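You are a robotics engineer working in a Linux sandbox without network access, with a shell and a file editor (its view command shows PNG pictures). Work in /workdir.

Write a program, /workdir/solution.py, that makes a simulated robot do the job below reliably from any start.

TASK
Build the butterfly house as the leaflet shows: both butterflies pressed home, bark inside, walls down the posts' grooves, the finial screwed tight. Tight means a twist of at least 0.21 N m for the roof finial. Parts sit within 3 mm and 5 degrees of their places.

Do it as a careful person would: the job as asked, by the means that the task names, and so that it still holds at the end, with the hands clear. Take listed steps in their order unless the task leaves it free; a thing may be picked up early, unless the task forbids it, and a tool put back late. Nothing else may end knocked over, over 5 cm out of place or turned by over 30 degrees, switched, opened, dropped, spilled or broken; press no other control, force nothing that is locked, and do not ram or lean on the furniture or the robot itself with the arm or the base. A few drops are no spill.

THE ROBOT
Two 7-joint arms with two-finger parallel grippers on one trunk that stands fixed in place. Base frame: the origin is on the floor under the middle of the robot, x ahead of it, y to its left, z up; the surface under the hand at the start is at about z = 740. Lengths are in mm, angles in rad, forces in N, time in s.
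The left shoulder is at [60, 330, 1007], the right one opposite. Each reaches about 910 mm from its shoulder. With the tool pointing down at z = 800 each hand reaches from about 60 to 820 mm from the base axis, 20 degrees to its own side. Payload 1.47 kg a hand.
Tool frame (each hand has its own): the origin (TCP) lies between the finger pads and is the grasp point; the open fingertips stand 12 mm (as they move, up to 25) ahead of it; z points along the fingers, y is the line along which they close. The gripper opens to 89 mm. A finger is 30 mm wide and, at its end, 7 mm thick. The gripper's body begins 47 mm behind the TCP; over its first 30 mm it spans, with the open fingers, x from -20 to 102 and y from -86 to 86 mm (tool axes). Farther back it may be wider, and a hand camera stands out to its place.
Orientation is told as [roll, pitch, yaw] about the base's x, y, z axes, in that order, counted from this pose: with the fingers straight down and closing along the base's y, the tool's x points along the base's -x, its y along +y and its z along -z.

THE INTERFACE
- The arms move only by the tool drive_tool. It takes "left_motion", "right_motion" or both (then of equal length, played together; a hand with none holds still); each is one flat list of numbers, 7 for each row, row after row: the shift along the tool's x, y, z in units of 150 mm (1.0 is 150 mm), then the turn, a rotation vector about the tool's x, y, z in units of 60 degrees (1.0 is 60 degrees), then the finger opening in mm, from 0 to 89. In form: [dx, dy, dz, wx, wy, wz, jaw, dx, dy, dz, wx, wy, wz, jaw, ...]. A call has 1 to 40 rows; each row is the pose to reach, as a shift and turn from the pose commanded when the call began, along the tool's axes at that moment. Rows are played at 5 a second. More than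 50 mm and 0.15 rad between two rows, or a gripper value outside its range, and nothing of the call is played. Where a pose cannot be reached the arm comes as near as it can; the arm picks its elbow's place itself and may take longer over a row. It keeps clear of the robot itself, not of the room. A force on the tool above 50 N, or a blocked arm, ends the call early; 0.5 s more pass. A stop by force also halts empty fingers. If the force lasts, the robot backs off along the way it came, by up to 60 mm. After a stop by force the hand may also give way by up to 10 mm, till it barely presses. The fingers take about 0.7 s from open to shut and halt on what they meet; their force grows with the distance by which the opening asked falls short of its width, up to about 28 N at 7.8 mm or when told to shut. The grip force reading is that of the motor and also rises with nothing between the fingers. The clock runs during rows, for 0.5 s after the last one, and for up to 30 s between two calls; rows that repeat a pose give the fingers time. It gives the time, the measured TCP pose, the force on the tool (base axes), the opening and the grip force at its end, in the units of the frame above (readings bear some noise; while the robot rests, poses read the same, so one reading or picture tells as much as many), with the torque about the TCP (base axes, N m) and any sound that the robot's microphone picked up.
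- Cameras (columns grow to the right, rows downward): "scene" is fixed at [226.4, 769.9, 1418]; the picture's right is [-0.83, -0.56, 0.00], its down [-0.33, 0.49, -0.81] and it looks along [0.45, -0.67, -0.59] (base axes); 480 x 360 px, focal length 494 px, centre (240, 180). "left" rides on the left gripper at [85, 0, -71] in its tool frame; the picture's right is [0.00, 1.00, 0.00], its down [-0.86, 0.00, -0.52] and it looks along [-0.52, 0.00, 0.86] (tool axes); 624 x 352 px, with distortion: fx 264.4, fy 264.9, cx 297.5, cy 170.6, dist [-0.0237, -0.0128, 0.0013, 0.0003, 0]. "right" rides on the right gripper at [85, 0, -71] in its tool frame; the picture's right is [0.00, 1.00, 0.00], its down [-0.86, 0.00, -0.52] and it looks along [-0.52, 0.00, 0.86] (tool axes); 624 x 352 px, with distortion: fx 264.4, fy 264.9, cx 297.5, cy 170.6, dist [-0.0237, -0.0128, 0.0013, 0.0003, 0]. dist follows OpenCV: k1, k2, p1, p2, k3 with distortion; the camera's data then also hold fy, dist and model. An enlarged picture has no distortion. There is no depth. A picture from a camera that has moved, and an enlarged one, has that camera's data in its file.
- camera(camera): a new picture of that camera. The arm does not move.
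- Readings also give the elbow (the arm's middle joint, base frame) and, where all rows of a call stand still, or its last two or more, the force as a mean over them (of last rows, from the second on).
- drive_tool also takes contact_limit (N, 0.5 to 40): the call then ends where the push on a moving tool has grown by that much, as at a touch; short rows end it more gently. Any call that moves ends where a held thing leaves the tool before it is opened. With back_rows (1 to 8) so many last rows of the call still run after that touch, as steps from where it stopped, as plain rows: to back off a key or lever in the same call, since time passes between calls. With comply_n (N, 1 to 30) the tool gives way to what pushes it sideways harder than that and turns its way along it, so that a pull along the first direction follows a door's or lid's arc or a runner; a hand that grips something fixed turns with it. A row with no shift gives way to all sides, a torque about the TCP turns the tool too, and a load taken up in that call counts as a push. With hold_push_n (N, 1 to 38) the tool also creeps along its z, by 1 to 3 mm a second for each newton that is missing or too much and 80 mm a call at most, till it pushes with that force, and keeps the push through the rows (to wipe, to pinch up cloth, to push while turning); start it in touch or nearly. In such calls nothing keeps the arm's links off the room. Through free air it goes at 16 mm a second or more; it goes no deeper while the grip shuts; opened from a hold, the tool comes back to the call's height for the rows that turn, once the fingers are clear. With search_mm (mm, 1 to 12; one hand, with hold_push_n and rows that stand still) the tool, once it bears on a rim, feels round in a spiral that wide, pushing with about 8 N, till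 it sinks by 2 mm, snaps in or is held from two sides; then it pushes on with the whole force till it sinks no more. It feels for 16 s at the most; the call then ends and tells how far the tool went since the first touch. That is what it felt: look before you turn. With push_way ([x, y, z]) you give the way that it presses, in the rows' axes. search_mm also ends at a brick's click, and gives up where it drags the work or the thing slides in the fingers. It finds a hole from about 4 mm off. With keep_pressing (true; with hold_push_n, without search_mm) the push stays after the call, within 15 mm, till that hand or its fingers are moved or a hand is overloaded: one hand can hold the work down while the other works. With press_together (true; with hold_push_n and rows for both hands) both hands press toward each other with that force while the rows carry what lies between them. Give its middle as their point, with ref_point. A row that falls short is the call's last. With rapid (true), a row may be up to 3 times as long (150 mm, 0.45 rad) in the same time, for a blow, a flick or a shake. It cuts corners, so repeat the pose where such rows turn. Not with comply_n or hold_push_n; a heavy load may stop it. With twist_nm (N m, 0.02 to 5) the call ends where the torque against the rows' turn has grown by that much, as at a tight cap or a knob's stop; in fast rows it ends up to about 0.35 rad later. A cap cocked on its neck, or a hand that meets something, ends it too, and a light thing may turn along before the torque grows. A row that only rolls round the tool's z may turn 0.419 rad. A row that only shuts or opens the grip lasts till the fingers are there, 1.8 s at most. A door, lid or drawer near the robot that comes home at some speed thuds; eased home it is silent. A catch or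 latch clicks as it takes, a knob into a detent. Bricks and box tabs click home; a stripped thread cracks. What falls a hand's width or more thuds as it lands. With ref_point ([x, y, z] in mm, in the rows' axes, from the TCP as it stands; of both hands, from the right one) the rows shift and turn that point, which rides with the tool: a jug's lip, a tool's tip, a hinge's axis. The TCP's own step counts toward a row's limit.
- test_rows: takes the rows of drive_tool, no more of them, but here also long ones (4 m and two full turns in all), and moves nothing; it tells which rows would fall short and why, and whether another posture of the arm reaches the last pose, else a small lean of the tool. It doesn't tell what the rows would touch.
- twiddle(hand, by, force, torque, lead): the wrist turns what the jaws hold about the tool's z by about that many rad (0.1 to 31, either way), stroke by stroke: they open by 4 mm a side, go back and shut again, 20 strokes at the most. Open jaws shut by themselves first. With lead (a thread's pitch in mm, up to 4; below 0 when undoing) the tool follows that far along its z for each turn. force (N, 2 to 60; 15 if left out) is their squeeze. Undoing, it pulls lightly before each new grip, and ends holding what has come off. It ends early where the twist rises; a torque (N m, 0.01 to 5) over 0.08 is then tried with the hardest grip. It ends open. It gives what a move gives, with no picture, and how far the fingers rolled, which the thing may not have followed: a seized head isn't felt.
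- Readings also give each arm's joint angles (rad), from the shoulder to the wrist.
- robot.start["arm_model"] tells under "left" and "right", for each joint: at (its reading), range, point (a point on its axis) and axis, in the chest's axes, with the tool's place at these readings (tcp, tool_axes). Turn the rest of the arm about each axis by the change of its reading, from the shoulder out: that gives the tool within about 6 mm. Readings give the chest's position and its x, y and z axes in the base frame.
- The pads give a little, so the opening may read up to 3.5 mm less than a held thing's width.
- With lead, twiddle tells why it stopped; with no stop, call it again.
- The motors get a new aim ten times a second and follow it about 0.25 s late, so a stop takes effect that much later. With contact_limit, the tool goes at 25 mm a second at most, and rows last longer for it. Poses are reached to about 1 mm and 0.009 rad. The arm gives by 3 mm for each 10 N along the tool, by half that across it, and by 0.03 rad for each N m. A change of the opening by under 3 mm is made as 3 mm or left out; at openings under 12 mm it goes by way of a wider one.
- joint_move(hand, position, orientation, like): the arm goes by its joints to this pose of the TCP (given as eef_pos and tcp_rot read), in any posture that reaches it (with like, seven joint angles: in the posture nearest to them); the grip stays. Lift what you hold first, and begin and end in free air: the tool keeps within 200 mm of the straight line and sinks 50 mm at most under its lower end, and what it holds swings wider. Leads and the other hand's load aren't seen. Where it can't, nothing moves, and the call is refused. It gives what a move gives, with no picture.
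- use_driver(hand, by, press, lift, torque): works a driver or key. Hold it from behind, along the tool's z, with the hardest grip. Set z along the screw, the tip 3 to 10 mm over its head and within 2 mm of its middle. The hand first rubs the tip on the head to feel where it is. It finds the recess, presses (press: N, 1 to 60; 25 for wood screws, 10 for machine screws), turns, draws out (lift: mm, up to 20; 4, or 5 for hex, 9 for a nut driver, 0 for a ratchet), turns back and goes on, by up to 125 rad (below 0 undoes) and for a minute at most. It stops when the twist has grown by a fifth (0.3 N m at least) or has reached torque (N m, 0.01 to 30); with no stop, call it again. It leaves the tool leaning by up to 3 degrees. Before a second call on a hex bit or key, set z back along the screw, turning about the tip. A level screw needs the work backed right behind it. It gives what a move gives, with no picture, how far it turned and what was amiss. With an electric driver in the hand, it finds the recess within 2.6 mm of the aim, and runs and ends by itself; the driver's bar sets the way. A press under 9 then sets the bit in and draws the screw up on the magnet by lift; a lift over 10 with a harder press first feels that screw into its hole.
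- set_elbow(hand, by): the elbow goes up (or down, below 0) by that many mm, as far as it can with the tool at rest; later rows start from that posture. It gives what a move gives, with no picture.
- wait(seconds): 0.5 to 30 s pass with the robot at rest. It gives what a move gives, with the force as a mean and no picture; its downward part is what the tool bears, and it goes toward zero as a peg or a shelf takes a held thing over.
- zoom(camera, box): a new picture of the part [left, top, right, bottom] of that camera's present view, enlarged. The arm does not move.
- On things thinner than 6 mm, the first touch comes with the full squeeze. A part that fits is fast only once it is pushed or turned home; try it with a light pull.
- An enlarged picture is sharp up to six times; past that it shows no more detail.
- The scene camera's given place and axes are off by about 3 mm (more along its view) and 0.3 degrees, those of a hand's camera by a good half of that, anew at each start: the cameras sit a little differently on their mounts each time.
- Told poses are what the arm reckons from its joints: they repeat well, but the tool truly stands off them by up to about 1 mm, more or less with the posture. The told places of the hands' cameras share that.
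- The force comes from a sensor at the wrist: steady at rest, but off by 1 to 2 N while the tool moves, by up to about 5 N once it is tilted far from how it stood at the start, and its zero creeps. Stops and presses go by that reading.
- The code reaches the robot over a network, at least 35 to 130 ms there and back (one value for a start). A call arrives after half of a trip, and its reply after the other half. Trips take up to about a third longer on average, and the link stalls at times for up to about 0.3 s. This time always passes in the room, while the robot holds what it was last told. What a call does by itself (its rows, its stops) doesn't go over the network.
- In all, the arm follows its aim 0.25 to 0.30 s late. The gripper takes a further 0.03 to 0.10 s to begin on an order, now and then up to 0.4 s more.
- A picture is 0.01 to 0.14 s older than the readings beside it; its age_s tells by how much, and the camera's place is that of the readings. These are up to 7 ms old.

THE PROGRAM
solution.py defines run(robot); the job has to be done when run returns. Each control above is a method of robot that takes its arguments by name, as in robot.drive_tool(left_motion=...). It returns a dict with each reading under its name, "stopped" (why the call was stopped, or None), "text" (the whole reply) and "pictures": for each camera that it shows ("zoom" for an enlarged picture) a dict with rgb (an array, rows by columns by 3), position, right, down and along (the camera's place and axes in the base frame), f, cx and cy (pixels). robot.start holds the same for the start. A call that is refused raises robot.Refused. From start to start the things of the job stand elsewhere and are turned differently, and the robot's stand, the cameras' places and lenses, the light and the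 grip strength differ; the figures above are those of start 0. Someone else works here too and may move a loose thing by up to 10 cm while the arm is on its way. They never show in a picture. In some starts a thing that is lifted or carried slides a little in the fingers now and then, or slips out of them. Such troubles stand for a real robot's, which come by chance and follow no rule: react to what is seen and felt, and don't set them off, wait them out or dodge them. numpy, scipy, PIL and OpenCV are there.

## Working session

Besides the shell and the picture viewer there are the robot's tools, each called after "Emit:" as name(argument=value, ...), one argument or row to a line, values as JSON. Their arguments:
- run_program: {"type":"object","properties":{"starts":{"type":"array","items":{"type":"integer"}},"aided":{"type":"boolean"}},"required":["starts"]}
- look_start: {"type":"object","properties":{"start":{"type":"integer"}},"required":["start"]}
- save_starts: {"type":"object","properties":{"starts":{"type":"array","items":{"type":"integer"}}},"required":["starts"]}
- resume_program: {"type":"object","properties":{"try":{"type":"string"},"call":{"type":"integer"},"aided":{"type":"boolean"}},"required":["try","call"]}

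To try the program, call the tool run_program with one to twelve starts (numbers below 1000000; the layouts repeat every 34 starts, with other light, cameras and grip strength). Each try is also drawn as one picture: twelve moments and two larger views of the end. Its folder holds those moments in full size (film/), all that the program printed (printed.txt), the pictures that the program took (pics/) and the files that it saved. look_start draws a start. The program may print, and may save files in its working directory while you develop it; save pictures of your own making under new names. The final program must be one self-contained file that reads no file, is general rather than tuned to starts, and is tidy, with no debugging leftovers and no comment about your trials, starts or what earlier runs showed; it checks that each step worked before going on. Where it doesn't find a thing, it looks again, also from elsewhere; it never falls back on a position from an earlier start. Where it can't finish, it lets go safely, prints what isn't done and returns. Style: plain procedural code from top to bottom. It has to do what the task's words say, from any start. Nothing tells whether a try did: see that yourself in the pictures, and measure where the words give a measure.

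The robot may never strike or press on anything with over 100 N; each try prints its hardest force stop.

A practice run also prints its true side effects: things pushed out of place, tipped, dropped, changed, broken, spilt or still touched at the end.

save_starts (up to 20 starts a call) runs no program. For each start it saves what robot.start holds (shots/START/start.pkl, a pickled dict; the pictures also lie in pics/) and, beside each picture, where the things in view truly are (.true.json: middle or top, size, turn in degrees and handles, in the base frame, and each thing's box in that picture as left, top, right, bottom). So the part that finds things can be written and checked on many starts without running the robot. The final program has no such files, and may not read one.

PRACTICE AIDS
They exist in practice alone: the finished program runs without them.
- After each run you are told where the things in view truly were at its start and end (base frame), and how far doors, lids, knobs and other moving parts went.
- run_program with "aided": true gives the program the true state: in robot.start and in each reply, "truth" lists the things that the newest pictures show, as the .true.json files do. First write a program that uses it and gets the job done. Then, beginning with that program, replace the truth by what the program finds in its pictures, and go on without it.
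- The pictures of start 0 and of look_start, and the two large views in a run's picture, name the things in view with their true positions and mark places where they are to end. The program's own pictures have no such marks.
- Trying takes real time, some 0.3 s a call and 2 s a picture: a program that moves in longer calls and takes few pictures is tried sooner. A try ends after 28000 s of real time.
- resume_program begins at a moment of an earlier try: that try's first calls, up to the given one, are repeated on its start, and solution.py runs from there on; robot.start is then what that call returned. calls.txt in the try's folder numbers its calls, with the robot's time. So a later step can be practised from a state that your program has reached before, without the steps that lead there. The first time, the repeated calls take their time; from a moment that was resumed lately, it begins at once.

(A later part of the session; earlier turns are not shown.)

```bash
cd /workdir && cat src/d_robot.py src/f_plan.py
```

```text
# ---------------------------------------------------------------- moving and looking

OTHER = {"left": "right", "right": "left"}
ABOVE_ALL = TABLE + 270


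class Trouble(Exception):
    """A step did not go as meant."""


def order(control, **arguments):
    try:
        reply = getattr(NOW["robot"], control)(**arguments)
    except NOW["robot"].Refused as refusal:
        raise Trouble(f"{control} was refused: {refusal}")
    NOW["read"].update(reply)
    NOW["heard"] += str(reply.get("heard", ""))
    NOW["at rest"] = control in ("wait", "zoom")
    return reply


def rest():
    """Lets the arms come to rest, before they look or measure."""
    if not NOW["at rest"]:
        order("wait", seconds=0.5)


def reading(hand, name):
    return np.array(NOW["read"][f"{hand}_{name}"], float)


def tool(hand):
    return pose(reading(hand, "eef_pos"), Rotation.from_euler("xyz", reading(hand, "tcp_rot")).as_matrix() @ DOWN)


def play(hand, poses, **options):
    """Moves the tool through poses, one to a row. Tells whether it got to the last one without a stop."""
    for first in range(0, len(poses), 20):
        part = poses[first:first + 20]
        steps = [inv(NOW["aim"][hand]) @ T for T in part]
        rows = [float(v) for step in steps for v in (*step[:3, 3] / 150, *rotvec(step) / (60 * DEG), NOW["gap"][hand])]
        reply = order("drive_tool", **{hand + "_motion": rows}, **options)
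        distance, angle = apart(tool(hand), part[-1])
        if reply["stopped"] or distance > 3.5 or angle > 2 or "hold_push_n" in options:
            NOW["aim"][hand] = tool(hand)
            return False
        NOW["aim"][hand] = part[-1]
    return True


def glide(hand, goal, speed=120, **options):
    """Moves the tool straight to a pose. Tells whether it got there without a stop."""
    start = NOW["aim"][hand]
    step = inv(start) @ goal
    count = int(max(norm(step[:3, 3]) / (speed / 5), norm(rotvec(step)) / 0.12)) + 1
    return play(hand, [start @ pose(step[:3, 3] * k / count, rot(rotvec(step) * k / count)) for k in range(1, count + 1)],
                **options)


def steer(hand, goal, **options):
    """Moves the tool so that it will read this pose."""
    return glide(hand, goal @ inv(tool(hand)) @ NOW["aim"][hand], **options)


def set_gap(hand, gap):
    NOW["gap"][hand] = gap
    order("drive_tool", **{hand + "_motion": [0.0] * 6 + [float(gap)]})


def riders(hand):
    """The balls that ride on a tool: the gripper's and those of what it holds, also as it would hang after a slide."""
    thing = load(hand)
    balls = gripper_balls(round(float(reading(hand, "finger_gap")) / 4) * 4, True)
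    if thing is None:
        return balls
    parts = [(thing["grip"], thing), (shifted(thing["grip"], -15 * tool(hand)[2, :3]), thing)]
    parts += [(thing["grip"] @ t["seat"], t) for t in members(thing)]
    return np.concatenate([balls] + [placed(T, part_balls(t["kind"])) for T, t in parts])


def arm_things(hand):
    """An arm and its load, as things that the other one has to keep clear of."""
    frames, thing = forward(hand, reading(hand, "joint angles")), load(hand)
    return [dict(kind=kind, pose=frames[k]) for kind, k in (("hand", 7), ("wrist", 7), ("forearm", 4))] \
        + ([dict(kind=thing["kind"], pose=frames[7] @ thing["grip"])] if thing else [])


def within_range(balls, thing):
    """Which balls could meet a thing if someone had moved it."""
    near = np.zeros(balls.shape[:-1], bool)
    for piece in SHAPES[thing["kind"]]["solids"]:
        points = at(thing["pose"], piece["points"])
        centre = points[:, :2].mean(0)
        near |= (norm(balls[..., :2] - centre) < norm(points[:, :2] - centre).max() + 100) \
            & (balls[..., 2] - balls[..., 3] < points[:, 2].max() + 10)
    return near


def swing(hand, q):
    """Takes an arm to a posture by its joints. Tells whether it got there."""
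    T = forward(hand, q)[7]
    reply = order("joint_move", hand=hand, position=T[:3, 3].tolist(), like=q.tolist(),
                  orientation=Rotation.from_matrix(T[:3, :3] @ DOWN).as_euler("xyz").tolist())
    arrived = not reply["stopped"] and apart(tool(hand), T)[0] < 5
    NOW["aim"][hand] = T if arrived else tool(hand)
    return arrived


def travel(hand, goal):
    """Takes an arm to a posture, around whatever stands in the way.

    In free air an empty hand goes by its joints. Near things it first makes sure that they still stand there, and
    it feels its way down."""
    things = [t for t in obstacles() if t["kind"] != "leaflet"]
    unknown = [dict(kind="haze", pose=np.eye(4))] if lost() and lowest(hand) > ABOVE_ALL - 15 else []
    way = find_way(hand, reading(hand, "joint angles"), goal, riders(hand), obstacles() + arm_things(OTHER[hand]) + unknown,
                   load(hand) is not None)
    if way is None:
        raise Trouble("there is no free way")
    for a, b in zip(way, way[1:]):
        tools = forward(hand, np.linspace(a, b, 21))[7]
        count = int(20 * max(max(d / 24, angle / 6) for d, angle in map(apart, tools, tools[1:]))) + 1
        Q = np.linspace(a, b, count + 1)
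        tools = forward(hand, Q)[7]
        balls = placed(tools, riders(hand))
        near = np.array([within_range(balls[1:], t) for t in things] + [balls[1:, :, 2] < TABLE + 50])
        sinking = ((balls[:-1, :, 2] - balls[1:, :, 2]) * near.any(0)).max(1) > 3
        care = np.where(sinking, 2, near.any((0, 2)) | bool(load(hand)))
        for level, run in itertools.groupby(range(count), care.__getitem__):
            run = list(run)
            for part in np.array_split(run, len(run) // 9 + 1 if level else int(np.abs(b - a).max() * len(run) / count / 1.7) + 1):
                if norm(tools[part[-1] + 1, :2, 3] - tool(hand)[:2, 3]) > 30:
                    check_ahead(hand, [t for t, close in zip(things, near) if t["kind"] in BIG and close[part].any()])
                if not (play(hand, tools[part + 1], **dict(contact_limit=10) if level == 2 else {}) if level
                        else swing(hand, Q[part[-1] + 1])):
                    if level == 2 and clearance(placed(tool(hand), riders(hand)), things) > 0:
                        steer(hand, tools[part[0]], speed=60)
                    raise Trouble("the arm stopped on its way")
    if np.abs(reading(hand, "joint angles") - goal).max() > 0.3 and clearance(placed(tool(hand), riders(hand)), things) > 12:
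        swing(hand, goal)


def go_to(hand, T):
    way = reach(hand, [T], obstacles() + arm_things(OTHER[hand]))
    if way is None:
        raise Trouble("a pose is out of reach")
    travel(hand, way[0][0])


def lowest(hand):
    return placed(tool(hand), riders(hand))[:, 2].min()


def rise(hand):
    """Takes a hand up above everything on the bench."""
    if lowest(hand) < ABOVE_ALL:
        q = follow(hand, reading(hand, "joint angles")[None], shifted(tool(hand), (ABOVE_ALL + 15 - lowest(hand)) * Z))
        if np.isfinite(q).all():
            with contextlib.suppress(Trouble):
                travel(hand, q[0])


def leaning(place, heading, lean, roll=0):
    """A tool pose that points down and leans toward a heading; with no roll the camera is on the near side."""
    return pose(place, rot(Z * heading * DEG) @ rot(-Y * lean * DEG) @ DOWN @ rot(Z * roll * DEG))


def facing(place, point):
    """A tool pose from which the camera sees a point well above the fingers."""
    x, y, z = np.subtract(point, place)
    return leaning(place, np.arctan2(y, x) / DEG, np.clip(np.arctan2(np.hypot(x, y) + 90, -z) / DEG - 27, 0, 48))


def park(hand, watched=(570, 0, 800)):
    """Takes a hand out of the other one's way, with its camera toward a point."""
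    T = facing((420, SIDE[hand] * 490, 1130), watched)
    distance, angle = apart(tool(hand), T)
    if distance > 10 or angle > 12:
        go_to(hand, T)


def arm_blockers(hand):
    return [(gripper_solids(round(float(reading(hand, "finger_gap")))), tool(hand), 2.0)] \
        + [(SHAPES[t["kind"]]["solids"], t["pose"], 0.0) for t in arm_things(hand)[1:3]]


def blockers(*but):
    """What may hide these things from a camera: the other things, wherever they stand or are held."""
    return [(SHAPES[t["kind"]]["solids"], t["pose"], -0.1 if any(t is b["base"] for b in but) else 1.0)
            for t in obstacles(*but) if t["kind"] != "leaflet"] \
        + [(SHAPES[t["kind"]]["solids"], tool(t["held"]) @ t["grip"], 2.0)
           for t in NOW["things"] if t["held"] and not any(t is b for b in but)]


def take_view(hand, box):
    rest()
    picture = order("zoom", camera=hand, box=[float(v) for v in box])["pictures"]["zoom"]
    view = make_view(picture, (hand, *np.rint(NOW["aim"][hand][:3, 3] / 20)), NOW["mount"][hand])
    view.update(hand=hand, tool=tool(hand), gap=float(reading(hand, "finger_gap")))
    view["blockers"] = [(gripper_solids(round(view["gap"]))[:-3], view["tool"], 1.5), *arm_blockers(OTHER[hand])]
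    return view


def zoom(hand, points, margin=1.2):
    """An enlarged view from a hand's camera that holds these points."""
    lens = NOW["robot"].start["pictures"][hand]
    size = np.array(lens["rgb"].shape[1::-1], float)
    rays = at(inv(tool(hand) @ CAMERA), points)
    least = min(max(1 / 12, lens["f"] / rays[:, 2].clip(10).mean() / 16), 1 / 2)
    rays = (rays[:, :2] / np.maximum(rays[:, 2:], 10)).clip((-1.3, -0.75), (1.3, 0.75))
    r2 = (rays ** 2).sum(1, keepdims=True)
    pixels = rays * (1 + lens["dist"][0] * r2 + lens["dist"][1] * r2 ** 2) * lens["f"] + (lens["cx"], lens["cy"])
    half = size * np.clip((np.ptp(pixels, axis=0) / size).max() * margin / 2, least, 1 / 2)
    middle = ((pixels.min(0) + pixels.max(0)) / 2).clip(half, size - half)
    return take_view(hand, np.r_[middle - half, middle + half])


def mount_error(view):
    """How far a hand's camera sits off its told place, along its own axes, from the rims of the finger pads."""
    half, tip = view["gap"] / 2, tip_reach(view["gap"]) - 0.7
    pads = shape([box((-15, 13), (side * half, side * (half + 0.1)), (tip - 28, tip)) for side in (-1, 1)], step=0.5)
    x, y, z = pads["edge"].T
    rims = (np.abs(y) < half + 0.01) & ((z > tip - 0.01) | (x < -14.99))
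    pads.update({key: pads[key][rims] for key in EDGE_DATA})
    fit = fit_edges(pads, view["tool"], doubt(2.5, 0.02, 0.02), [dict(view, blockers=[])], [], view["eye"], 2)
    return view["from base"][:3, :3] @ (view["tool"] - fit["pose"])[:3, 3] if fit["match"] > 0.6 else None


# ---------------------------------------------------------------- choosing grasps and places to change grip

# A handle: its centre, the axis along which the jaws close, the width there, and pairs of the tool's lean about that
# axis and how far the fingertips go past the centre. The shallow ones are for a part that lies flat.
HANDLES = {
    "floor": [((0, 0, 218), rot(Z * a * DEG) @ X, 6, ((0, 18), (20, 16), (-20, 16))) for a in (60, 90, 120)],
    "post": [((0, 0, z), axis, 20, [(side * lean, depth) for lean, depth in leans for side in (-1, 1) if lean or side > 0])
             for axis in (X, Y) for z, leans in ((137, ((0, 16), (22, 14), (45, 12))),
                                                 (128, ((45, -2), (65, 2), (90, 7.5))), (75, ((90, 7.5),)))],
    **dict.fromkeys(WALLS, [((0, 0, 129), X, 80, ((0, 9), (10, 8), (20, 7), (30, 6), (40, 5), (60, 5))),
                            ((0, 0, 129), X, 80, ((90, 1.5), (70, -3), (50, -9))), ((0, 0, 60), X, 80, ((90, 1.5),))]),
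    "bark": [((0, 0, 101), X, 40, ((0, 14), (20, 13), (35, 12), (50, 10), (70, 10), (90, 3), (65, -2.7), (45, -8.7))),
             ((10, 0, 104), Y, 10, ((35, 10), (50, 10), (70, 10))), ((0, 0, 62), X, 40, ((90, 3),))],
    "roof": [((0, 0, 60), X, 32, ((0, 11), (20, 6), (35, 2)))],
    "cup": [((0, 0, 22), X, 30, ((0, 7), (20, 2), (45, 2), (70, 4), (90, 10), (110, 4), (135, 2))),
            ((0, 0, 10), X, 30, ((135, 6), (180, 12)))],
    "finial": [((0, 0, 11), X, 28.6, ((0, 8), (70, 7), (90, 8), (110, 7), (130, 3))),
               ((0, 0, 15), X, 28.6, ((30, 5), (45, 2), (60, 4)))],
    **dict.fromkeys(BUTTERFLIES, [((0, 4, 54), X, 47.5, [(lean, 8) for lean in range(-100, 81, 20)]),
                                  ((0, 0, 33), X, 14, ((-90, 6), (90, 6), (-110, 5))), ((0, 0, 10), X, 13.4, ((-100, 4), (100, 4))),
                                  ((0, 1, 52), Y, 33.5, ((0, 12), (-20, 12), (20, 12), (-80, 6), (80, 6)))]),
}
BACK_OFF = 60
RISE = 35


@functools.cache
def grasps(kind):
    """The ways to hold a part: the tool's pose in the part's frame, the openings, and how awkward that is."""
    found = []
    for centre, axis, width, leans in HANDLES[kind]:
        for (lean, depth), side in itertools.product(leans, (1, -1)):
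            if lean == 0 and side < 0 and kind in SYMMETRY:
                continue
            z = rot(axis * lean * DEG) @ -Z
            H = pose(centre + z * (depth - tip_reach(width)), np.c_[np.cross(side * axis, z), side * axis, z])
            foot = at(inv(H @ CAMERA), (0, 0, 0))
            hidden_foot = abs(foot[1]) > 0.6 * foot[2] or unit(at(H, CAMERA[:3, 3]))[2] > np.cos(12 * DEG)
            found.append(dict(tool=H, width=width, open=min(89, round(width) + 14), lean=abs(lean), number=len(found),
                              cost=abs(lean) / 25 + 1.5 * hidden_foot + max(0, -depth) / 4))
    return found


def held_grasp(thing):
    return dict(thing["grasp"], tool=inv(thing["grip"]))


def spot(kind, T, base, sunk, drops=(0,)):
    """A place for a part: its alike poses, what it sits in and how deep. Drops are heights to let it slide from."""
    turns = np.arange(0, 360, 360 / SYMMETRY.get(kind, 1))
    if len(turns) > 4 and abs(T[2, 2]) < 0.8:
        turns = np.add.outer((0, 180), (0, -12, 12, -24, 24)).ravel() - np.arctan2(T[2, 0], T[2, 1]) / DEG
    poses = [T @ yawed(turn) for turn in turns]
    if kind in ("bark", "back wall") and T[2, 2] < 0.8:
        poses += [upended(kind, U) for U in poses]
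    return dict(poses=poses, base=base, sunk=sunk, drops=drops)


def origin(base):
    return base["pose"] if base else np.eye(4)


def present_spot(thing):
    deep = thing["base"] is not None and thing["base"]["kind"] == "floor" and thing["kind"] in ("roof", "finial")
    return spot(thing["kind"], thing["pose"], thing["base"], TABLE + 244 - thing["pose"][2, 3] if deep else 10)


def tool_path(grasp, T, rise):
    """The tool's poses at a part, backed off from it and raised with it."""
    U = T @ grasp["tool"]
    return [U, U @ pose((0, 0, -BACK_OFF)), shifted(U, rise * Z)]


def room_for(grasp, path, others):
    """The least room that the gripper has along such a path."""
    there, back, raised = path
    opened = np.array([shifted(there, k * (back - there)[:3, 3]) for k in (0, 0.3, 0.6, 1)])
    shut = np.array([shifted(there, k * (raised - there)[:3, 3]) for k in (0, 0.15, 0.5, 1)])
    room = clearance(placed(opened[0], gripper_balls(grasp["open"])), others, 6.0)
    if room > -3:
        room = min(clearance(placed(poses, gripper_balls(gap)), others, 6.0).min()
                   for poses, gap in ((opened, grasp["open"]), (shut, round(grasp["width"]))))
    return room


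def foot_of(kind, T):
    corners = SHAPES[kind]["corners"]
    return at(T, corners[corners[:, 2] < 15])


def way_at(thing, place, hand, grasp):
    """The best way for a hand to take or leave a part at a place with a grasp, or None."""
    others, ways = obstacles(thing, *members(thing)), []
    for T in place["poses"]:
        if (T @ grasp["tool"])[2, 2] > 0.2:
            continue
        for drop in place["drops"]:
            path = tool_path(grasp, shifted(T, drop * Z), place["sunk"] + RISE - drop)
            if not within_reach(hand, path):
                break
            room = room_for(grasp, path, others)
            if room > 0:
                arm = reach(hand, path, others)
                if arm:
                    mouth = foot_of(thing["kind"], shifted(T, (place["sunk"] + 10) * Z))[::3]
                    unseen = hidden(mouth, at(path[2], CAMERA[:3, 3]), blockers(thing)).mean() if place["base"] else 0
                    failures = sum(0.6 + 1.5 * (number == grasp["number"]) for used, number in thing["failed"] if used == hand)
                    ways.append(dict(hand=hand, grasp=grasp, pose=T, seat=inv(origin(place["base"])) @ T, drop=drop,
                                     postures=arm[0], place=place,
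                                     cost=arm[1] + grasp["cost"] / 2 + 2 / (room + 1) + drop / 20 + 2 * unseen + failures))
                break
    return cheapest(ways)


def cost(chain):
    return sum(way["cost"] for way in chain)


def cheapest(ways):
    return min(filter(None, ways), key=lambda way: way["cost"], default=None)


def is_free(thing, T, base):
    """Whether a part has room at this pose in a base."""
    others = [t for t in obstacles(thing, base) if t["base"] is not base]
    return clearance(placed(T, part_balls(thing["kind"])), others, 1.0, -np.inf) > 0 \
        and all(norm((t["pose"] - T)[:3, 3]) > 8 for t in members(base) if t is not thing)


def table_spots(thing, rest, others, count):
    """The roomiest spots on the table for a part that rests in this way."""
    grid = np.array(list(itertools.product(range(470, 760, 25), range(-450, 451, 25), [TABLE])))
    balls = placed(np.array([shifted(rest, point) for point in grid]), part_balls(thing["kind"])[::3])
    room = clearance(balls, others, 75.0, -np.inf)
    merit = room - np.abs(grid[:, 1]) / 20 - np.abs(grid[:, 0] - 560) / 10
    merit[(room < 15) | (balls[..., 0].min(1) < 425)] = -np.inf
    for _ in range(count):
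        if np.isfinite(merit.max()):
            best = grid[merit.argmax()]
            merit[norm(grid - best) < 130] = -np.inf
            yield spot(thing["kind"], shifted(rest, best), None, 0)


def standing_places(thing, *reserved):
    """Free seats in the racks and free spots on the table where a part can be stood and taken anew."""
    kind, places = thing["kind"], []
    yaws = range(0, 360, {"post": 90, **dict.fromkeys(BUTTERFLIES, 45)}.get(kind, 360))
    for rack in things_of(*SEATS):
        for kinds, seat in SEATS[rack["kind"]] if rack["pose"] is not None else ():
            if kind in kinds and is_free(thing, rack["pose"] @ seat, rack):
                places += [spot(kind, rack["pose"] @ seat @ yawed(yaw), rack, 20 - seat[2, 3]) for yaw in yaws]
    if kind in ("cup", "finial", "roof"):
        places += table_spots(thing, np.eye(4), obstacles(thing) + list(reserved), 4)
    return places


def lying_places(thing, *reserved):
    """Free spots on the table where a part can be laid and taken anew."""
    kind, others = thing["kind"], obstacles(thing) + list(reserved)
    rests = [resting(kind, *rest) for rest in RESTS.get(kind, ()) if 0 < rest[0] < 180]
    rests = sorted(rests, key=lambda rest: -rest[2, :3] @ thing["pose"][2, :3])[:1]
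    return [place for rest in rests for yaw in range(0, 360, 45) for place in table_spots(thing, yawed(yaw) @ rest, others, 3)]


def will_do(kind, grasp):
    """Whether a grasp serves for a part's last move: the finial is turned, a butterfly pressed."""
    if kind in BUTTERFLIES:
        return grasp["width"] == 33.5 and grasp["lean"] < 30
    return kind != "finial" or grasp["tool"][2, 2] < -np.cos(4 * DEG)


def moves_to(thing, places):
    """All single moves that bring a part to one of these places."""
    picks = filter(None, (way_at(thing, present_spot(thing), hand, grasp) for hand in HANDS for grasp in grasps(thing["kind"])))
    return [(pick, drop) for pick in picks for place in places
            for drop in [way_at(thing, place, pick["hand"], pick["grasp"])] if drop]


def route(thing, goal, direct):
    """The cheapest way to bring a part to its goal, in three moves at most: a list of (way to take, way to leave)."""
    kind = thing["kind"]
    places = [present_spot(thing), goal]
    holds = [(hand, grasp) for hand in HANDS for grasp in grasps(kind)] \
        + ([(thing["held"], held_grasp(thing))] if thing["held"] else [])

    @functools.cache
    def way(place, hold):
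        if place == 0 and thing["held"]:
            return dict(cost=0) if hold == len(holds) - 1 else None
        return way_at(thing, places[place], *holds[hold])

    def extended(chains, wanted):
        longer = {}
        for place in range(2, len(places)):
            arrivals = [chain + [way(place, hold)] for hold, chain in chains.items() if way(place, hold)]
            for hold in wanted if arrivals else ():
                if way(place, hold):
                    chain = min(arrivals, key=cost) + [way(place, hold)]
                    longer[hold] = min(longer.get(hold, chain), chain, key=cost)
        return longer

    fresh = range(2 * len(grasps(kind)))
    last = [hold for hold, (hand, grasp) in enumerate(holds)
            if will_do(kind, grasp) and thing["failed"].count((hand, grasp["number"])) < 2 and way(1, hold)]
    first = {hold: [way(0, hold)] for hold in range(len(holds)) if last and way(0, hold)}
    ends = {hold: chain for hold, chain in first.items() if hold in last}
    for more in (standing_places, lying_places) if first and not direct else ():
        if not ends:
            places += more(thing)
            ends = extended(first, [hold for hold in last if hold in fresh])
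    if first and not direct and not ends:
        ends = extended(extended(first, [hold for hold in fresh if hold not in first]), [hold for hold in last if hold in fresh])
    chain = min((chain + [way(1, hold)] for hold, chain in ends.items()), key=cost, default=[])
    return list(zip(chain[::2], chain[1::2]))


def goal_for(seat, floor):
    kind, T, sunk = seat
    return spot(kind, floor["pose"] @ T, floor, sunk, (33, 39, 46, 56) if kind in WALLS else (0,))
```

```bash
cd /workdir && cat src/e_find.py
```

```text
# ---------------------------------------------------------------- finding things

# Brightness, red less green and green less blue (logarithms, counted from the bench's wood), and their spreads.
TINTS = {"wood": (-0.08, -0.01, 0, 0.3, 0.03, 0.04), "ivory": (0.1, -0.11, -0.16, 0.35, 0.04, 0.06),
         "slate": (-0.5, -0.22, -0.25, 0.3, 0.04, 0.04), "pink": (-0.45, 0.41, -0.34, 0.3, 0.08, 0.07),
         "teal": (-0.75, -0.75, -0.12, 0.4, 0.2, 0.08), "yellow": (-0.4, 0.1, 0.9, 0.3, 0.08, 0.3),
         "cedar": (-0.35, 0.25, 0.19, 0.25, 0.05, 0.06), "red": (-0.66, 0.87, -0.07, 0.3, 0.16, 0.08),
         "brown": (-1.2, 0.17, 0.05, 0.4, 0.09, 0.07), "copper": (-0.6, 0.52, 0.45, 0.6, 0.17, 0.22),
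         "green": (-0.68, -0.7, 0.45, 0.35, 0.25, 0.17), "navy": (-0.8, -0.33, -0.7, 0.45, 0.18, 0.25),
         "black": (-1.4, -0.05, -0.1, 0.45, 0.08, 0.14)}
# How much each tint speaks for a colour that is made up of several.
MIXES = {"orange": dict(copper=1, cedar=1, black=0.5, brown=0.5, navy=-2), "black": dict(black=1, brown=0.7),
         "blue": dict(navy=1, slate=0.5, black=0.5, copper=-2, cedar=-1), "pine": dict(wood=0, ivory=0, cedar=0),
         "copper": dict(copper=1, cedar=0.7, red=0.5, brown=0.3), "brown": dict(brown=1, black=0.3),
         "ivory": dict(ivory=1, wood=-0.1)}
BEARINGS = np.array([(np.sqrt(1 - z * z) * np.cos(2.4 * k), np.sqrt(1 - z * z) * np.sin(2.4 * k), z)
                     for k, z in enumerate(np.linspace(-0.997, 0.997, 300))])
# Where the hands look from: x, y to the hand's own side, heading and lean.
STATIONS = ((575, 230, 0, 28), (500, 160, 35, 30), (640, 400, -25, 30), (690, 170, 0, 38), (480, 330, -10, 12))


def backdrop(view, known):
    """For each pixel, the depth and the colour of what is known to be there."""
    height, width = view["rgb"].shape[:2]
    grid = np.stack(np.meshgrid(np.arange(0.5, width, 2), np.arange(0.5, height, 2)), -1)
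    rays = np.dstack([(grid - view["centre"]) / view["f"], np.ones(grid.shape[:2])]) @ view["from base"][:3, :3]
    x, y, _ = (view["eye"] + rays * (TABLE - view["eye"][2]) / np.minimum(rays[..., 2:], -0.01)).transpose(2, 0, 1)
    depth, colour = np.full(x.shape, 5000.0), np.where((x > 400) & (np.abs(y) < 560), "wood", "ivory").astype(object)
    for solids, T, widen in known + view["blockers"]:
        for piece in solids:
            pixels, ahead = project(view, at(T, piece["points"]))
            (left, top), (right, bottom) = (np.array([pixels.min(0) - 8, pixels.max(0) + 10]) / 2).clip(0, width).astype(int)
            patch = np.s_[top:bottom, left:right]
            if ahead.max() > 1 and rays[patch].size:
                normals = piece["planes"][:, :3] @ T[:3, :3].T
                rate = rays[patch] @ normals.T + 1e-9
                t = (1.5 - piece["planes"][:, 3] - normals @ (view["eye"] - T[:3, 3])) / rate
                enter, leave = np.where(rate < 0, t, 0).max(-1), np.where(rate > 0, t, 5000).min(-1)
                hit = (enter < leave) & (enter < depth[patch]) & (leave > 15)
                depth[patch][hit], colour[patch][hit] = enter[hit], piece["colour"]
    return (np.repeat(np.repeat(v, 2, 0), 2, 1)[:height, :width] for v in (depth, colour))


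def evidence(view, colours, known):
    """For each colour a map that is 1 where the picture shows it unlooked for and -1 where it shows the backdrop."""
    if "shares" not in view:
        log = np.log((view["smooth"] + 10) / (NOW["wood"][view["hand"]] + 10)).astype(np.float32)
        tint = np.stack([log.mean(-1), log[..., 0] - log[..., 1], log[..., 1] - log[..., 2]], -1)
        likely = {name: (1 + (((tint - np.float32(v[:3])) / np.float32(v[3:])) ** 2).sum(-1) / 6) ** -5 / np.prod(v[3:])
                  for name, v in TINTS.items()}
        total = sum(likely.values()) + 0.3
        view["shares"] = {name: value / total for name, value in likely.items()}
    depth, behind = backdrop(view, known)
    masks = {name: np.zeros(depth.shape, bool) for name in TINTS}
    for colour in set(behind[::2, ::2].ravel()):
        for name, weight in MIXES.get(colour, {colour: 1}).items():
            if name in TINTS and weight >= 0.5:
                masks[name] |= behind == colour
    maps = []
    for colour in colours:
        mix = MIXES.get(colour, {colour: 1})
        maps.append(-0.3 + sum(share * (0.3 + np.where(masks[name], min(0, mix.get(name, -1)), mix.get(name, -0.3)))
                               for name, share in view["shares"].items()))
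    return np.pad(np.array(maps), ((0, 0), (1, 1), (1, 1))), np.pad(depth, 1)


def colour_scorer(model, views, known):
    """A function that tells for poses how much of a thing's colour they account for, and how purely; and the pixels
    of its rarest colour, as rays, with the points of the model that have that colour."""
    few = slice(None, None, len(model["skin"]) // 200 + 1)
    skin, normal, area = (model[key][few] for key in ("skin", "normal", "area"))
    colours, index = np.unique(model["colour"][few], return_inverse=True)
    sights = [(view, *evidence(view, colours, known)) for view in views]
    if "bare" not in model:
        covered = hidden(np.tile(skin, (len(BEARINGS), 1)), np.repeat(BEARINGS * 2000, len(skin), 0), [(model["solids"], np.eye(4), -0.1)])
        model["bare"] = ~covered.reshape(len(BEARINGS), -1) | (BEARINGS @ normal.T < 0.02)

    def score(poses):
        R, place = poses[:, :3, :3], poses[:, None, :3, 3]
        points, total, seen = skin @ R.transpose(0, 2, 1) + place, 0, area.sum() / 50
        for view, maps, depths in sights:
            pixels, depth = project(view, points)
            x, y = np.rint(pixels + 1).clip(0, np.array(depths.shape[::-1]) - 1).astype(int).transpose(2, 0, 1)
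            toward = unit((view["eye"] - place) @ R - skin)
            weight = (toward * normal).sum(-1).clip(0) * area * (depth < depths[y, x] + 6) \
                * model["bare"][(toward.mean(1) @ BEARINGS.T).argmax(1)]
            total, seen = total + (maps[index, y, x] * weight).sum(1), seen + weight.sum(1)
        return total / (area.sum() / 4 * len(views)), total / seen

    counts = sum((maps > 0.5).sum((1, 2)) for _, maps, _ in sights) + 1e9 * (np.bincount(index) < 0.1 * len(index))
    key = np.where(counts < 8, np.inf, counts).argmin()
    rays = []
    for view, maps, _ in sights:
        pixels = np.argwhere(maps[key] > 0.5)[:, ::-1] - 1
        ways = np.c_[(pixels - view["centre"]) / view["f"], np.ones(len(pixels))] @ view["from base"][:3, :3]
        rays.append(np.c_[np.tile(view["eye"], (len(ways), 1)), ways][ways[:, 2] < -0.1])
    return score, np.concatenate(rays), skin[index == key]


def on_rays(rays, heights):
    return rays[:, :3] + rays[:, 3:] * ((heights - rays[:, 2]) / rays[:, 5])[:, None]


def seats_for(thing):
    """The seats of racks and house that a part could be in: each with its base and its pose there."""
    seats = [(rack, T) for rack in things_of(*SEATS) for kinds, T in SEATS[rack["kind"]] if thing["kind"] in kinds]
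    seats += [(things_of("floor")[0], T) for step in STEPS for kind, T, _ in step if kind == thing["kind"]]
    return [(base, T) for base, T in seats if base["pose"] is not None
            and all(t is thing or norm((t["seat"] - T)[:3, 3]) > 8 for t in members(base))]


def candidates(thing, model, views, known):
    """Likely poses of a thing, the best first: its score, the pose, and whether it rests flat or in a seat."""
    kind, middle = thing["kind"], model["middle"]
    score, rays, skin = colour_scorer(model, views, known)
    poses = [base["pose"] @ T @ yawed(yaw) for base, T in seats_for(thing) for yaw in range(0, 360, 20 if kind in BUTTERFLIES else 360)]
    found = [(score(T[None])[0][0] + 0.05, T, True) for T in poses]
    spots = on_rays(rays, TABLE + 25)
    cell, crowd = np.unique(np.rint(spots[:, :2] / model["size"] * 3), axis=0, return_inverse=True, return_counts=True)[1:]
    chance = (spots[:, 0] > 350) * (spots[:, 0] < LEAFLET - 6) * (np.abs(spots[:, 1]) < 850) * np.minimum(1, 25 / crowd[cell.ravel()])
    rests = [resting(kind, *rest)[:3, :3] for rest in RESTS.get(kind, ((0, 0),))]
    classes = [([rest], True) for rest in rests] + [(rests + [np.eye(3)], False)] * (kind not in ("floor", *SEATS))
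    corners = model["corners"][::len(model["corners"]) // 100 + 1]
    others = obstacles(thing, *members(thing)) * (kind not in SEATS)
    for turns, flat in classes if chance.any() else ():
        count = 1200 if flat else 3000
        tilt = RNG.normal(size=(count, 3)) * (0.45, 0.2, 0) * (RNG.random((count, 3)) < 0.7) * (not flat)
        R = spin(2, RNG.uniform(-np.pi, np.pi, count)) @ rot(tilt) @ RNG.choice(turns, count)
        height = TABLE - (R[:, 2] @ corners.T).min(1) + 20 * (RNG.random(count) < 0.3) * (not flat)
        points = np.einsum("nij,nj->ni", R, RNG.choice(skin, count))
        tries = np.tile(np.eye(4), (count, 1, 1))
        tries[:, :3, :3] = R
        tries[:, :3, 3] = on_rays(rays[RNG.choice(len(rays), count, p=chance / chance.sum())], height + points[:, 2]) - points
        scores = score(tries)[0] - 9 * (clearance(placed(tries, np.r_[middle, 0][None]), others, 1.0, -np.inf) < 0)
        for _ in range(4):
            best = tries[scores.argmax()]
            scores[(norm(tries[:, :3, :3] @ middle + tries[:, :3, 3] - at(best, middle)) < 0.3 * model["size"])
                   & ((tries[:, :3, :3] * best[:3, :3]).sum((1, 2)) > 2.4)] = -9
            for shrink in (1, 0.6, 0.35, 0.2) if flat else (1, 0.7, 0.5, 0.35, 0.25, 0.15, 0.1):
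                steps = RNG.normal(size=(80, 6)) * shrink * (np.arange(80) > 0)[:, None] \
                    * np.r_[0.08 * model["size"] * np.array([1, 1, not flat]), 0.22 * np.array([not flat, not flat, 1])]
                near = np.tile(best, (80, 1, 1))
                near[:, :3, :3] = rot(steps[:, 3:]) @ best[:3, :3]
                near[:, :3, 3] = at(best, middle) + steps[:, :3] - near[:, :3, :3] @ middle
                near[:, 2, 3] = np.maximum(near[:, 2, 3], TABLE - (near[:, 2, :3] @ corners.T).min(1))
                rated = score(near)[0]
                best = near[rated.argmax()]
            room = clearance(placed(best, part_balls(kind)), others, 20.0, -np.inf)
            if room > -9 and (flat or room < 12):
                found.append((rated.max() - 0.06 * (not flat), best, flat))
    return sorted(found, key=lambda c: -c[0])


def twins(kind, T):
    """The poses that look nearly the same as this one."""
    poses = [T]
    if kind in ("floor", "bark rack"):
        poses.append(T @ turned(np.eye(4), Z * np.pi, SHAPES[kind]["middle"]))
    if kind == "post rack":
        poses += [T @ pose((x, 0, 0)) for x in (-50, 50)]
    if kind == "post":
        poses += [T @ yawed(yaw) for yaw in (90, 180, 270)]
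    if T[2, 2] < 0.8 and kind in ("post", "cup", "side wall", "front wall"):
        poses += [upended(kind, U) for U in poses]
    return poses


def sees(hand, point):
    x, y, z = at(inv(tool(hand) @ CAMERA), point)
    return abs(x) < z and -0.6 * z < y < 0.6 * z and not hidden(point[None], at(tool(hand), CAMERA[:3, 3]), arm_blockers(OTHER[hand]))[0]


def close_views(hand, kind, T):
    """An enlarged view of a thing and, if it is tall, one of its top."""
    corners = SHAPES[kind]["corners"]
    views = [zoom(hand, at(T, np.r_[corners, corners + 150 * Z * (kind in SEATS)]), 1.15 + 25 / SHAPES[kind]["size"])]
    if kind in ("post", "bark", *WALLS):
        views.append(zoom(hand, at(T, corners[corners[:, 2] > corners[:, 2].max() - 12]), 1.7))
    return views


def loose_errors(model, T, shift):
    """Standard errors for a thing that may lie in any way: each turn moves its skin by about as much as the shift."""
    skin = model["skin"] - model["middle"]
    radii = np.sqrt((skin ** 2).sum(1).mean() - (skin ** 2).mean(0))
    return np.kron(np.eye(2), T[:3, :3]) @ np.diag(np.r_[[shift] * 3, np.minimum(shift / radii, 0.25)])


def level_errors(thing, model, T, shift):
    """Standard errors for a thing that rests flat or in a seat."""
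    tilt = 0.25 if thing["kind"] in BIG else 1.5 if T[2, 2] > 0.9 or thing["kind"] not in SMALL else 4
    return doubt(shift, tilt, min(12, 130 * shift / model["size"]), 1.0)


def best_fit(fits):
    """Of rival fits, the one that accounts for most edges."""
    return max(fits, key=lambda fit: (fit["match"] - 0.3) * fit["length"] ** 0.5)


def has_its_colour(thing, T, views, known):
    """Whether a thing's colour is there, more than that of its like."""
    family = next((kinds for kinds in (WALLS, BUTTERFLIES) if thing["kind"] in kinds), ())
    purity = {kind: colour_scorer(SHAPES[kind], views, known)[0](T[None])[1][0] for kind in {thing["kind"], *family}}
    return purity[thing["kind"]] >= max(0.3 if thing["kind"] == "cup" else -0.1, *purity.values())


def settle_in(thing, T):
    """Notes a thing's pose, and the seat that it is in; unless another thing takes up that room."""
    for base, seat in seats_for(thing):
        off = at(inv(base["pose"] @ seat), alike(thing["kind"], T, base["pose"] @ seat)[:3, 3])
        highest = 125 if thing["kind"] in WALLS and base["kind"] == "floor" else 13
        if norm(off[:2]) < 6 and -7 < off[2] < highest and abs(T[2, 2]) > 0.98:
            return seat_in(thing, base, alike(thing["kind"], T, base["pose"] @ seat) if T[2, 2] < 0 else T)
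    if thing["kind"] in SEATS or clearance(placed(T, part_balls(thing["kind"])), obstacles(thing, *members(thing), *things_of("leaflet")), 1.0) > -7:
        seat_in(thing, None, T)


def find(thing, views):
    """Looks for a thing in overviews from where the hands stand, and checks the likely places in enlarged views."""
    kind, model, known = thing["kind"], model_of(thing), blockers(thing, *members(thing))
    ranked = candidates(thing, model, views, known)
    for _ in range(4):
        if thing["pose"] is not None or not ranked or ranked[0][0] < 0.08:
            return
        T = ranked[0][1]
        middle = at(T, model["middle"])
        hands = sorted((hand for hand in HANDS if sees(hand, middle)), key=lambda hand: -norm(tool(hand)[:3, 3] - middle))
        close = [view for hand in hands for view in close_views(hand, kind, T)[:1 + (hand == hands[-1])]]
        here = [c for c in sorted(candidates(thing, model, close[:len(hands)], known) if close else (), key=lambda c: -c[0])
                if norm(at(c[1], model["middle"]) - middle) < 0.4 * model["size"]]
        here = [c for c in here if c[0] > 0.7 * here[0][0]][:6 if kind in SMALL else 2] + ranked[:1]
        ranked = [c for c in ranked if norm(at(c[1], model["middle"]) - middle) > 0.3 * model["size"]]
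        if close:
            fit = best_fit(fit_edges(model, U, level_errors(thing, model, U, shift) if flat else loose_errors(model, U, shift),
                                     close, known, searches=2)
                           for _, T, flat in here for U in twins(kind, T) for shift in (3, 8)[:1 + (kind in BIG)])
            if fit["match"] > (0.5 if kind in BIG else 0.58) and fit["length"] > 150 \
                    and has_its_colour(thing, fit["pose"], close[:len(hands)], known):
                settle_in(thing, fit["pose"])


def check_stock(rack):
    """Looks at each part that a rack should hold, and at how it is turned."""
    hand = min(HANDS, key=lambda h: norm(at(tool(h), CAMERA[:3, 3]) - rack["pose"][:3, 3]))
    for thing in members(rack):
        kind, known = thing["kind"], blockers(thing)
        views = close_views(hand, kind, thing["pose"])
        fit = best_fit(fit_edges(SHAPES[kind], T, doubt(1.2, 1.5, 1.5, 0.7), views, known, searches=2)
                       for T in twins(kind, thing["pose"]))
        if fit["match"] > 0.45 and has_its_colour(thing, fit["pose"], views[:1], known):
            seat_in(thing, rack, fit["pose"])
        else:
            lose(thing)


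def overview(hand):
    """A view of the bench from a hand; the first one also gauges the camera and the light."""
    if hand not in NOW["gauged"] and not load(hand):
        error = mount_error(take_view(hand, (130, 200, 470, 352)))
        if error is not None:
            NOW["mount"][hand] = error
            NOW["gauged"].add(hand)
    view = take_view(hand, (45, 0, 555, 288))
    if hand not in NOW["wood"]:
        bench = np.array(list(itertools.product(range(430, 850, 10), range(-550, 550, 10), [TABLE])))
        pixels = project(view, bench)[0]
        x, y = pixels[in_picture(view, pixels) & ~hidden(bench, view["eye"], view["blockers"])].astype(int).T
        NOW["wood"][hand] = np.median(view["smooth"][y, x], axis=0)
    return view


def is_fixed(thing):
    return thing["done"] and thing["kind"] in ("finial", *BUTTERFLIES)


def lost():
    return [t for t in NOW["things"] if t["pose"] is None and t["base"] is None and not t["held"]]


def look_for_lost():
    """Checks what is known, then looks over the bench from more and more places until every thing is found."""
    for number, (x, y, heading, lean) in enumerate(STATIONS):
        if number and not lost():
            break
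        hands = [hand for hand in HANDS if not load(hand) or number > 1]
        for hand in hands:
            if not load(hand) and NOW["gap"][hand] < 89:
                set_gap(hand, 89)
            rise(hand)
        for hand in sorted(hands, key=lambda h: SIDE[h] * tool(h)[1, 3]) * 2:
            station = leaning((x, SIDE[hand] * y, 1150), SIDE[hand] * heading, lean, 180)
            with contextlib.suppress(Trouble):
                if load(hand):
                    park(hand)
                elif apart(tool(hand), station)[0] > 10:
                    go_to(hand, station)
        views = [overview(hand) for hand in HANDS]
        for thing in NOW["things"] if number == 0 else ():
            if thing["pose"] is not None and not (thing["held"] or thing["kind"] == "leaflet" or is_fixed(thing)):
                if is_gone(thing, sorted(HANDS, key=lambda hand: norm((tool(hand) - thing["pose"])[:3, 3]))):
                    lose(thing)
        for thing in NOW["things"]:
            if any(thing is t for t in lost()):
                find(thing, views)
                if thing["kind"] in SEATS and thing["pose"] is not None:
                    check_stock(thing)
    return not lost()


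# ---------------------------------------------------------------- keeping track of things

def at_rest(thing):
    """A thing's noted pose, made to agree with what it rests on; and whether it rests flat or in a seat."""
    T = thing["pose"]
    if thing["base"]:
        return at_rest(thing["base"])[0] @ thing["seat"], True
    height = at(T, SHAPES[thing["kind"]]["corners"])[:, 2].min() - TABLE
    tilt = np.arccos(T[2, 2].clip(-1, 1)) / DEG
    if abs(height) < 5 and tilt < 3:
        return yawed(np.arctan2(T[1, 0], T[0, 0]) / DEG, (T[0, 3], T[1, 3], TABLE)), True
    if abs(height) < 4 and any(abs(tilt - rest[0]) < 4 for rest in RESTS.get(thing["kind"], ())):
        return shifted(T, -height * Z), True
    return T, False


def fit_anew(thing, views, shifts):
    """The best fit of a thing near its noted pose, of those that are tried with these standard errors."""
    model, known = model_of(thing), blockers(thing, *members(thing))
    T, flat = at_rest(thing)
    fits = []
    for shift in shifts:
        if not fits or fits[0]["match"] < 0.8:
            errors = level_errors(thing, model, T, shift) if flat else loose_errors(model, T, shift)
            fits.append(fit_edges(model, T, errors, views, known, searches=2))
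    return max(fits, key=lambda fit: fit["match"] + 0.03 * (fit is fits[0]))


def refit(thing, views):
    """Notes a thing's pose anew. Tells whether it is there."""
    fit = fit_anew(thing, views, (2, 6))
    if fit["match"] > 0.5:
        seat_in(thing, thing["base"], fit["pose"])
    return fit["match"] > 0.5


def is_gone(thing, hands):
    """Whether a thing has left its noted place, as far as these hands can see. A small shift is just noted."""
    gone = False
    for hand in hands:
        if sees(hand, at(thing["pose"], SHAPES[thing["kind"]]["skin"].mean(0))):
            fit = fit_anew(thing, close_views(hand, thing["kind"], thing["pose"])[:1], (3,))
            if fit["length"] > 200 and fit["match"] > 0.5:
                if not thing["base"] and apart(fit["pose"], thing["pose"])[0] > 6:
                    set_pose(thing, fit["pose"])
                return False
            gone = gone or fit["length"] > 300 and fit["match"] < (0.3 if thing["base"] else 0.45)
    return gone


def check_ahead(hand, things):
    for thing in things:
        if is_gone(thing, (OTHER[hand], hand)):
            lose(thing)
            raise Trouble(f"the {thing['kind']} is not where it was")
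```

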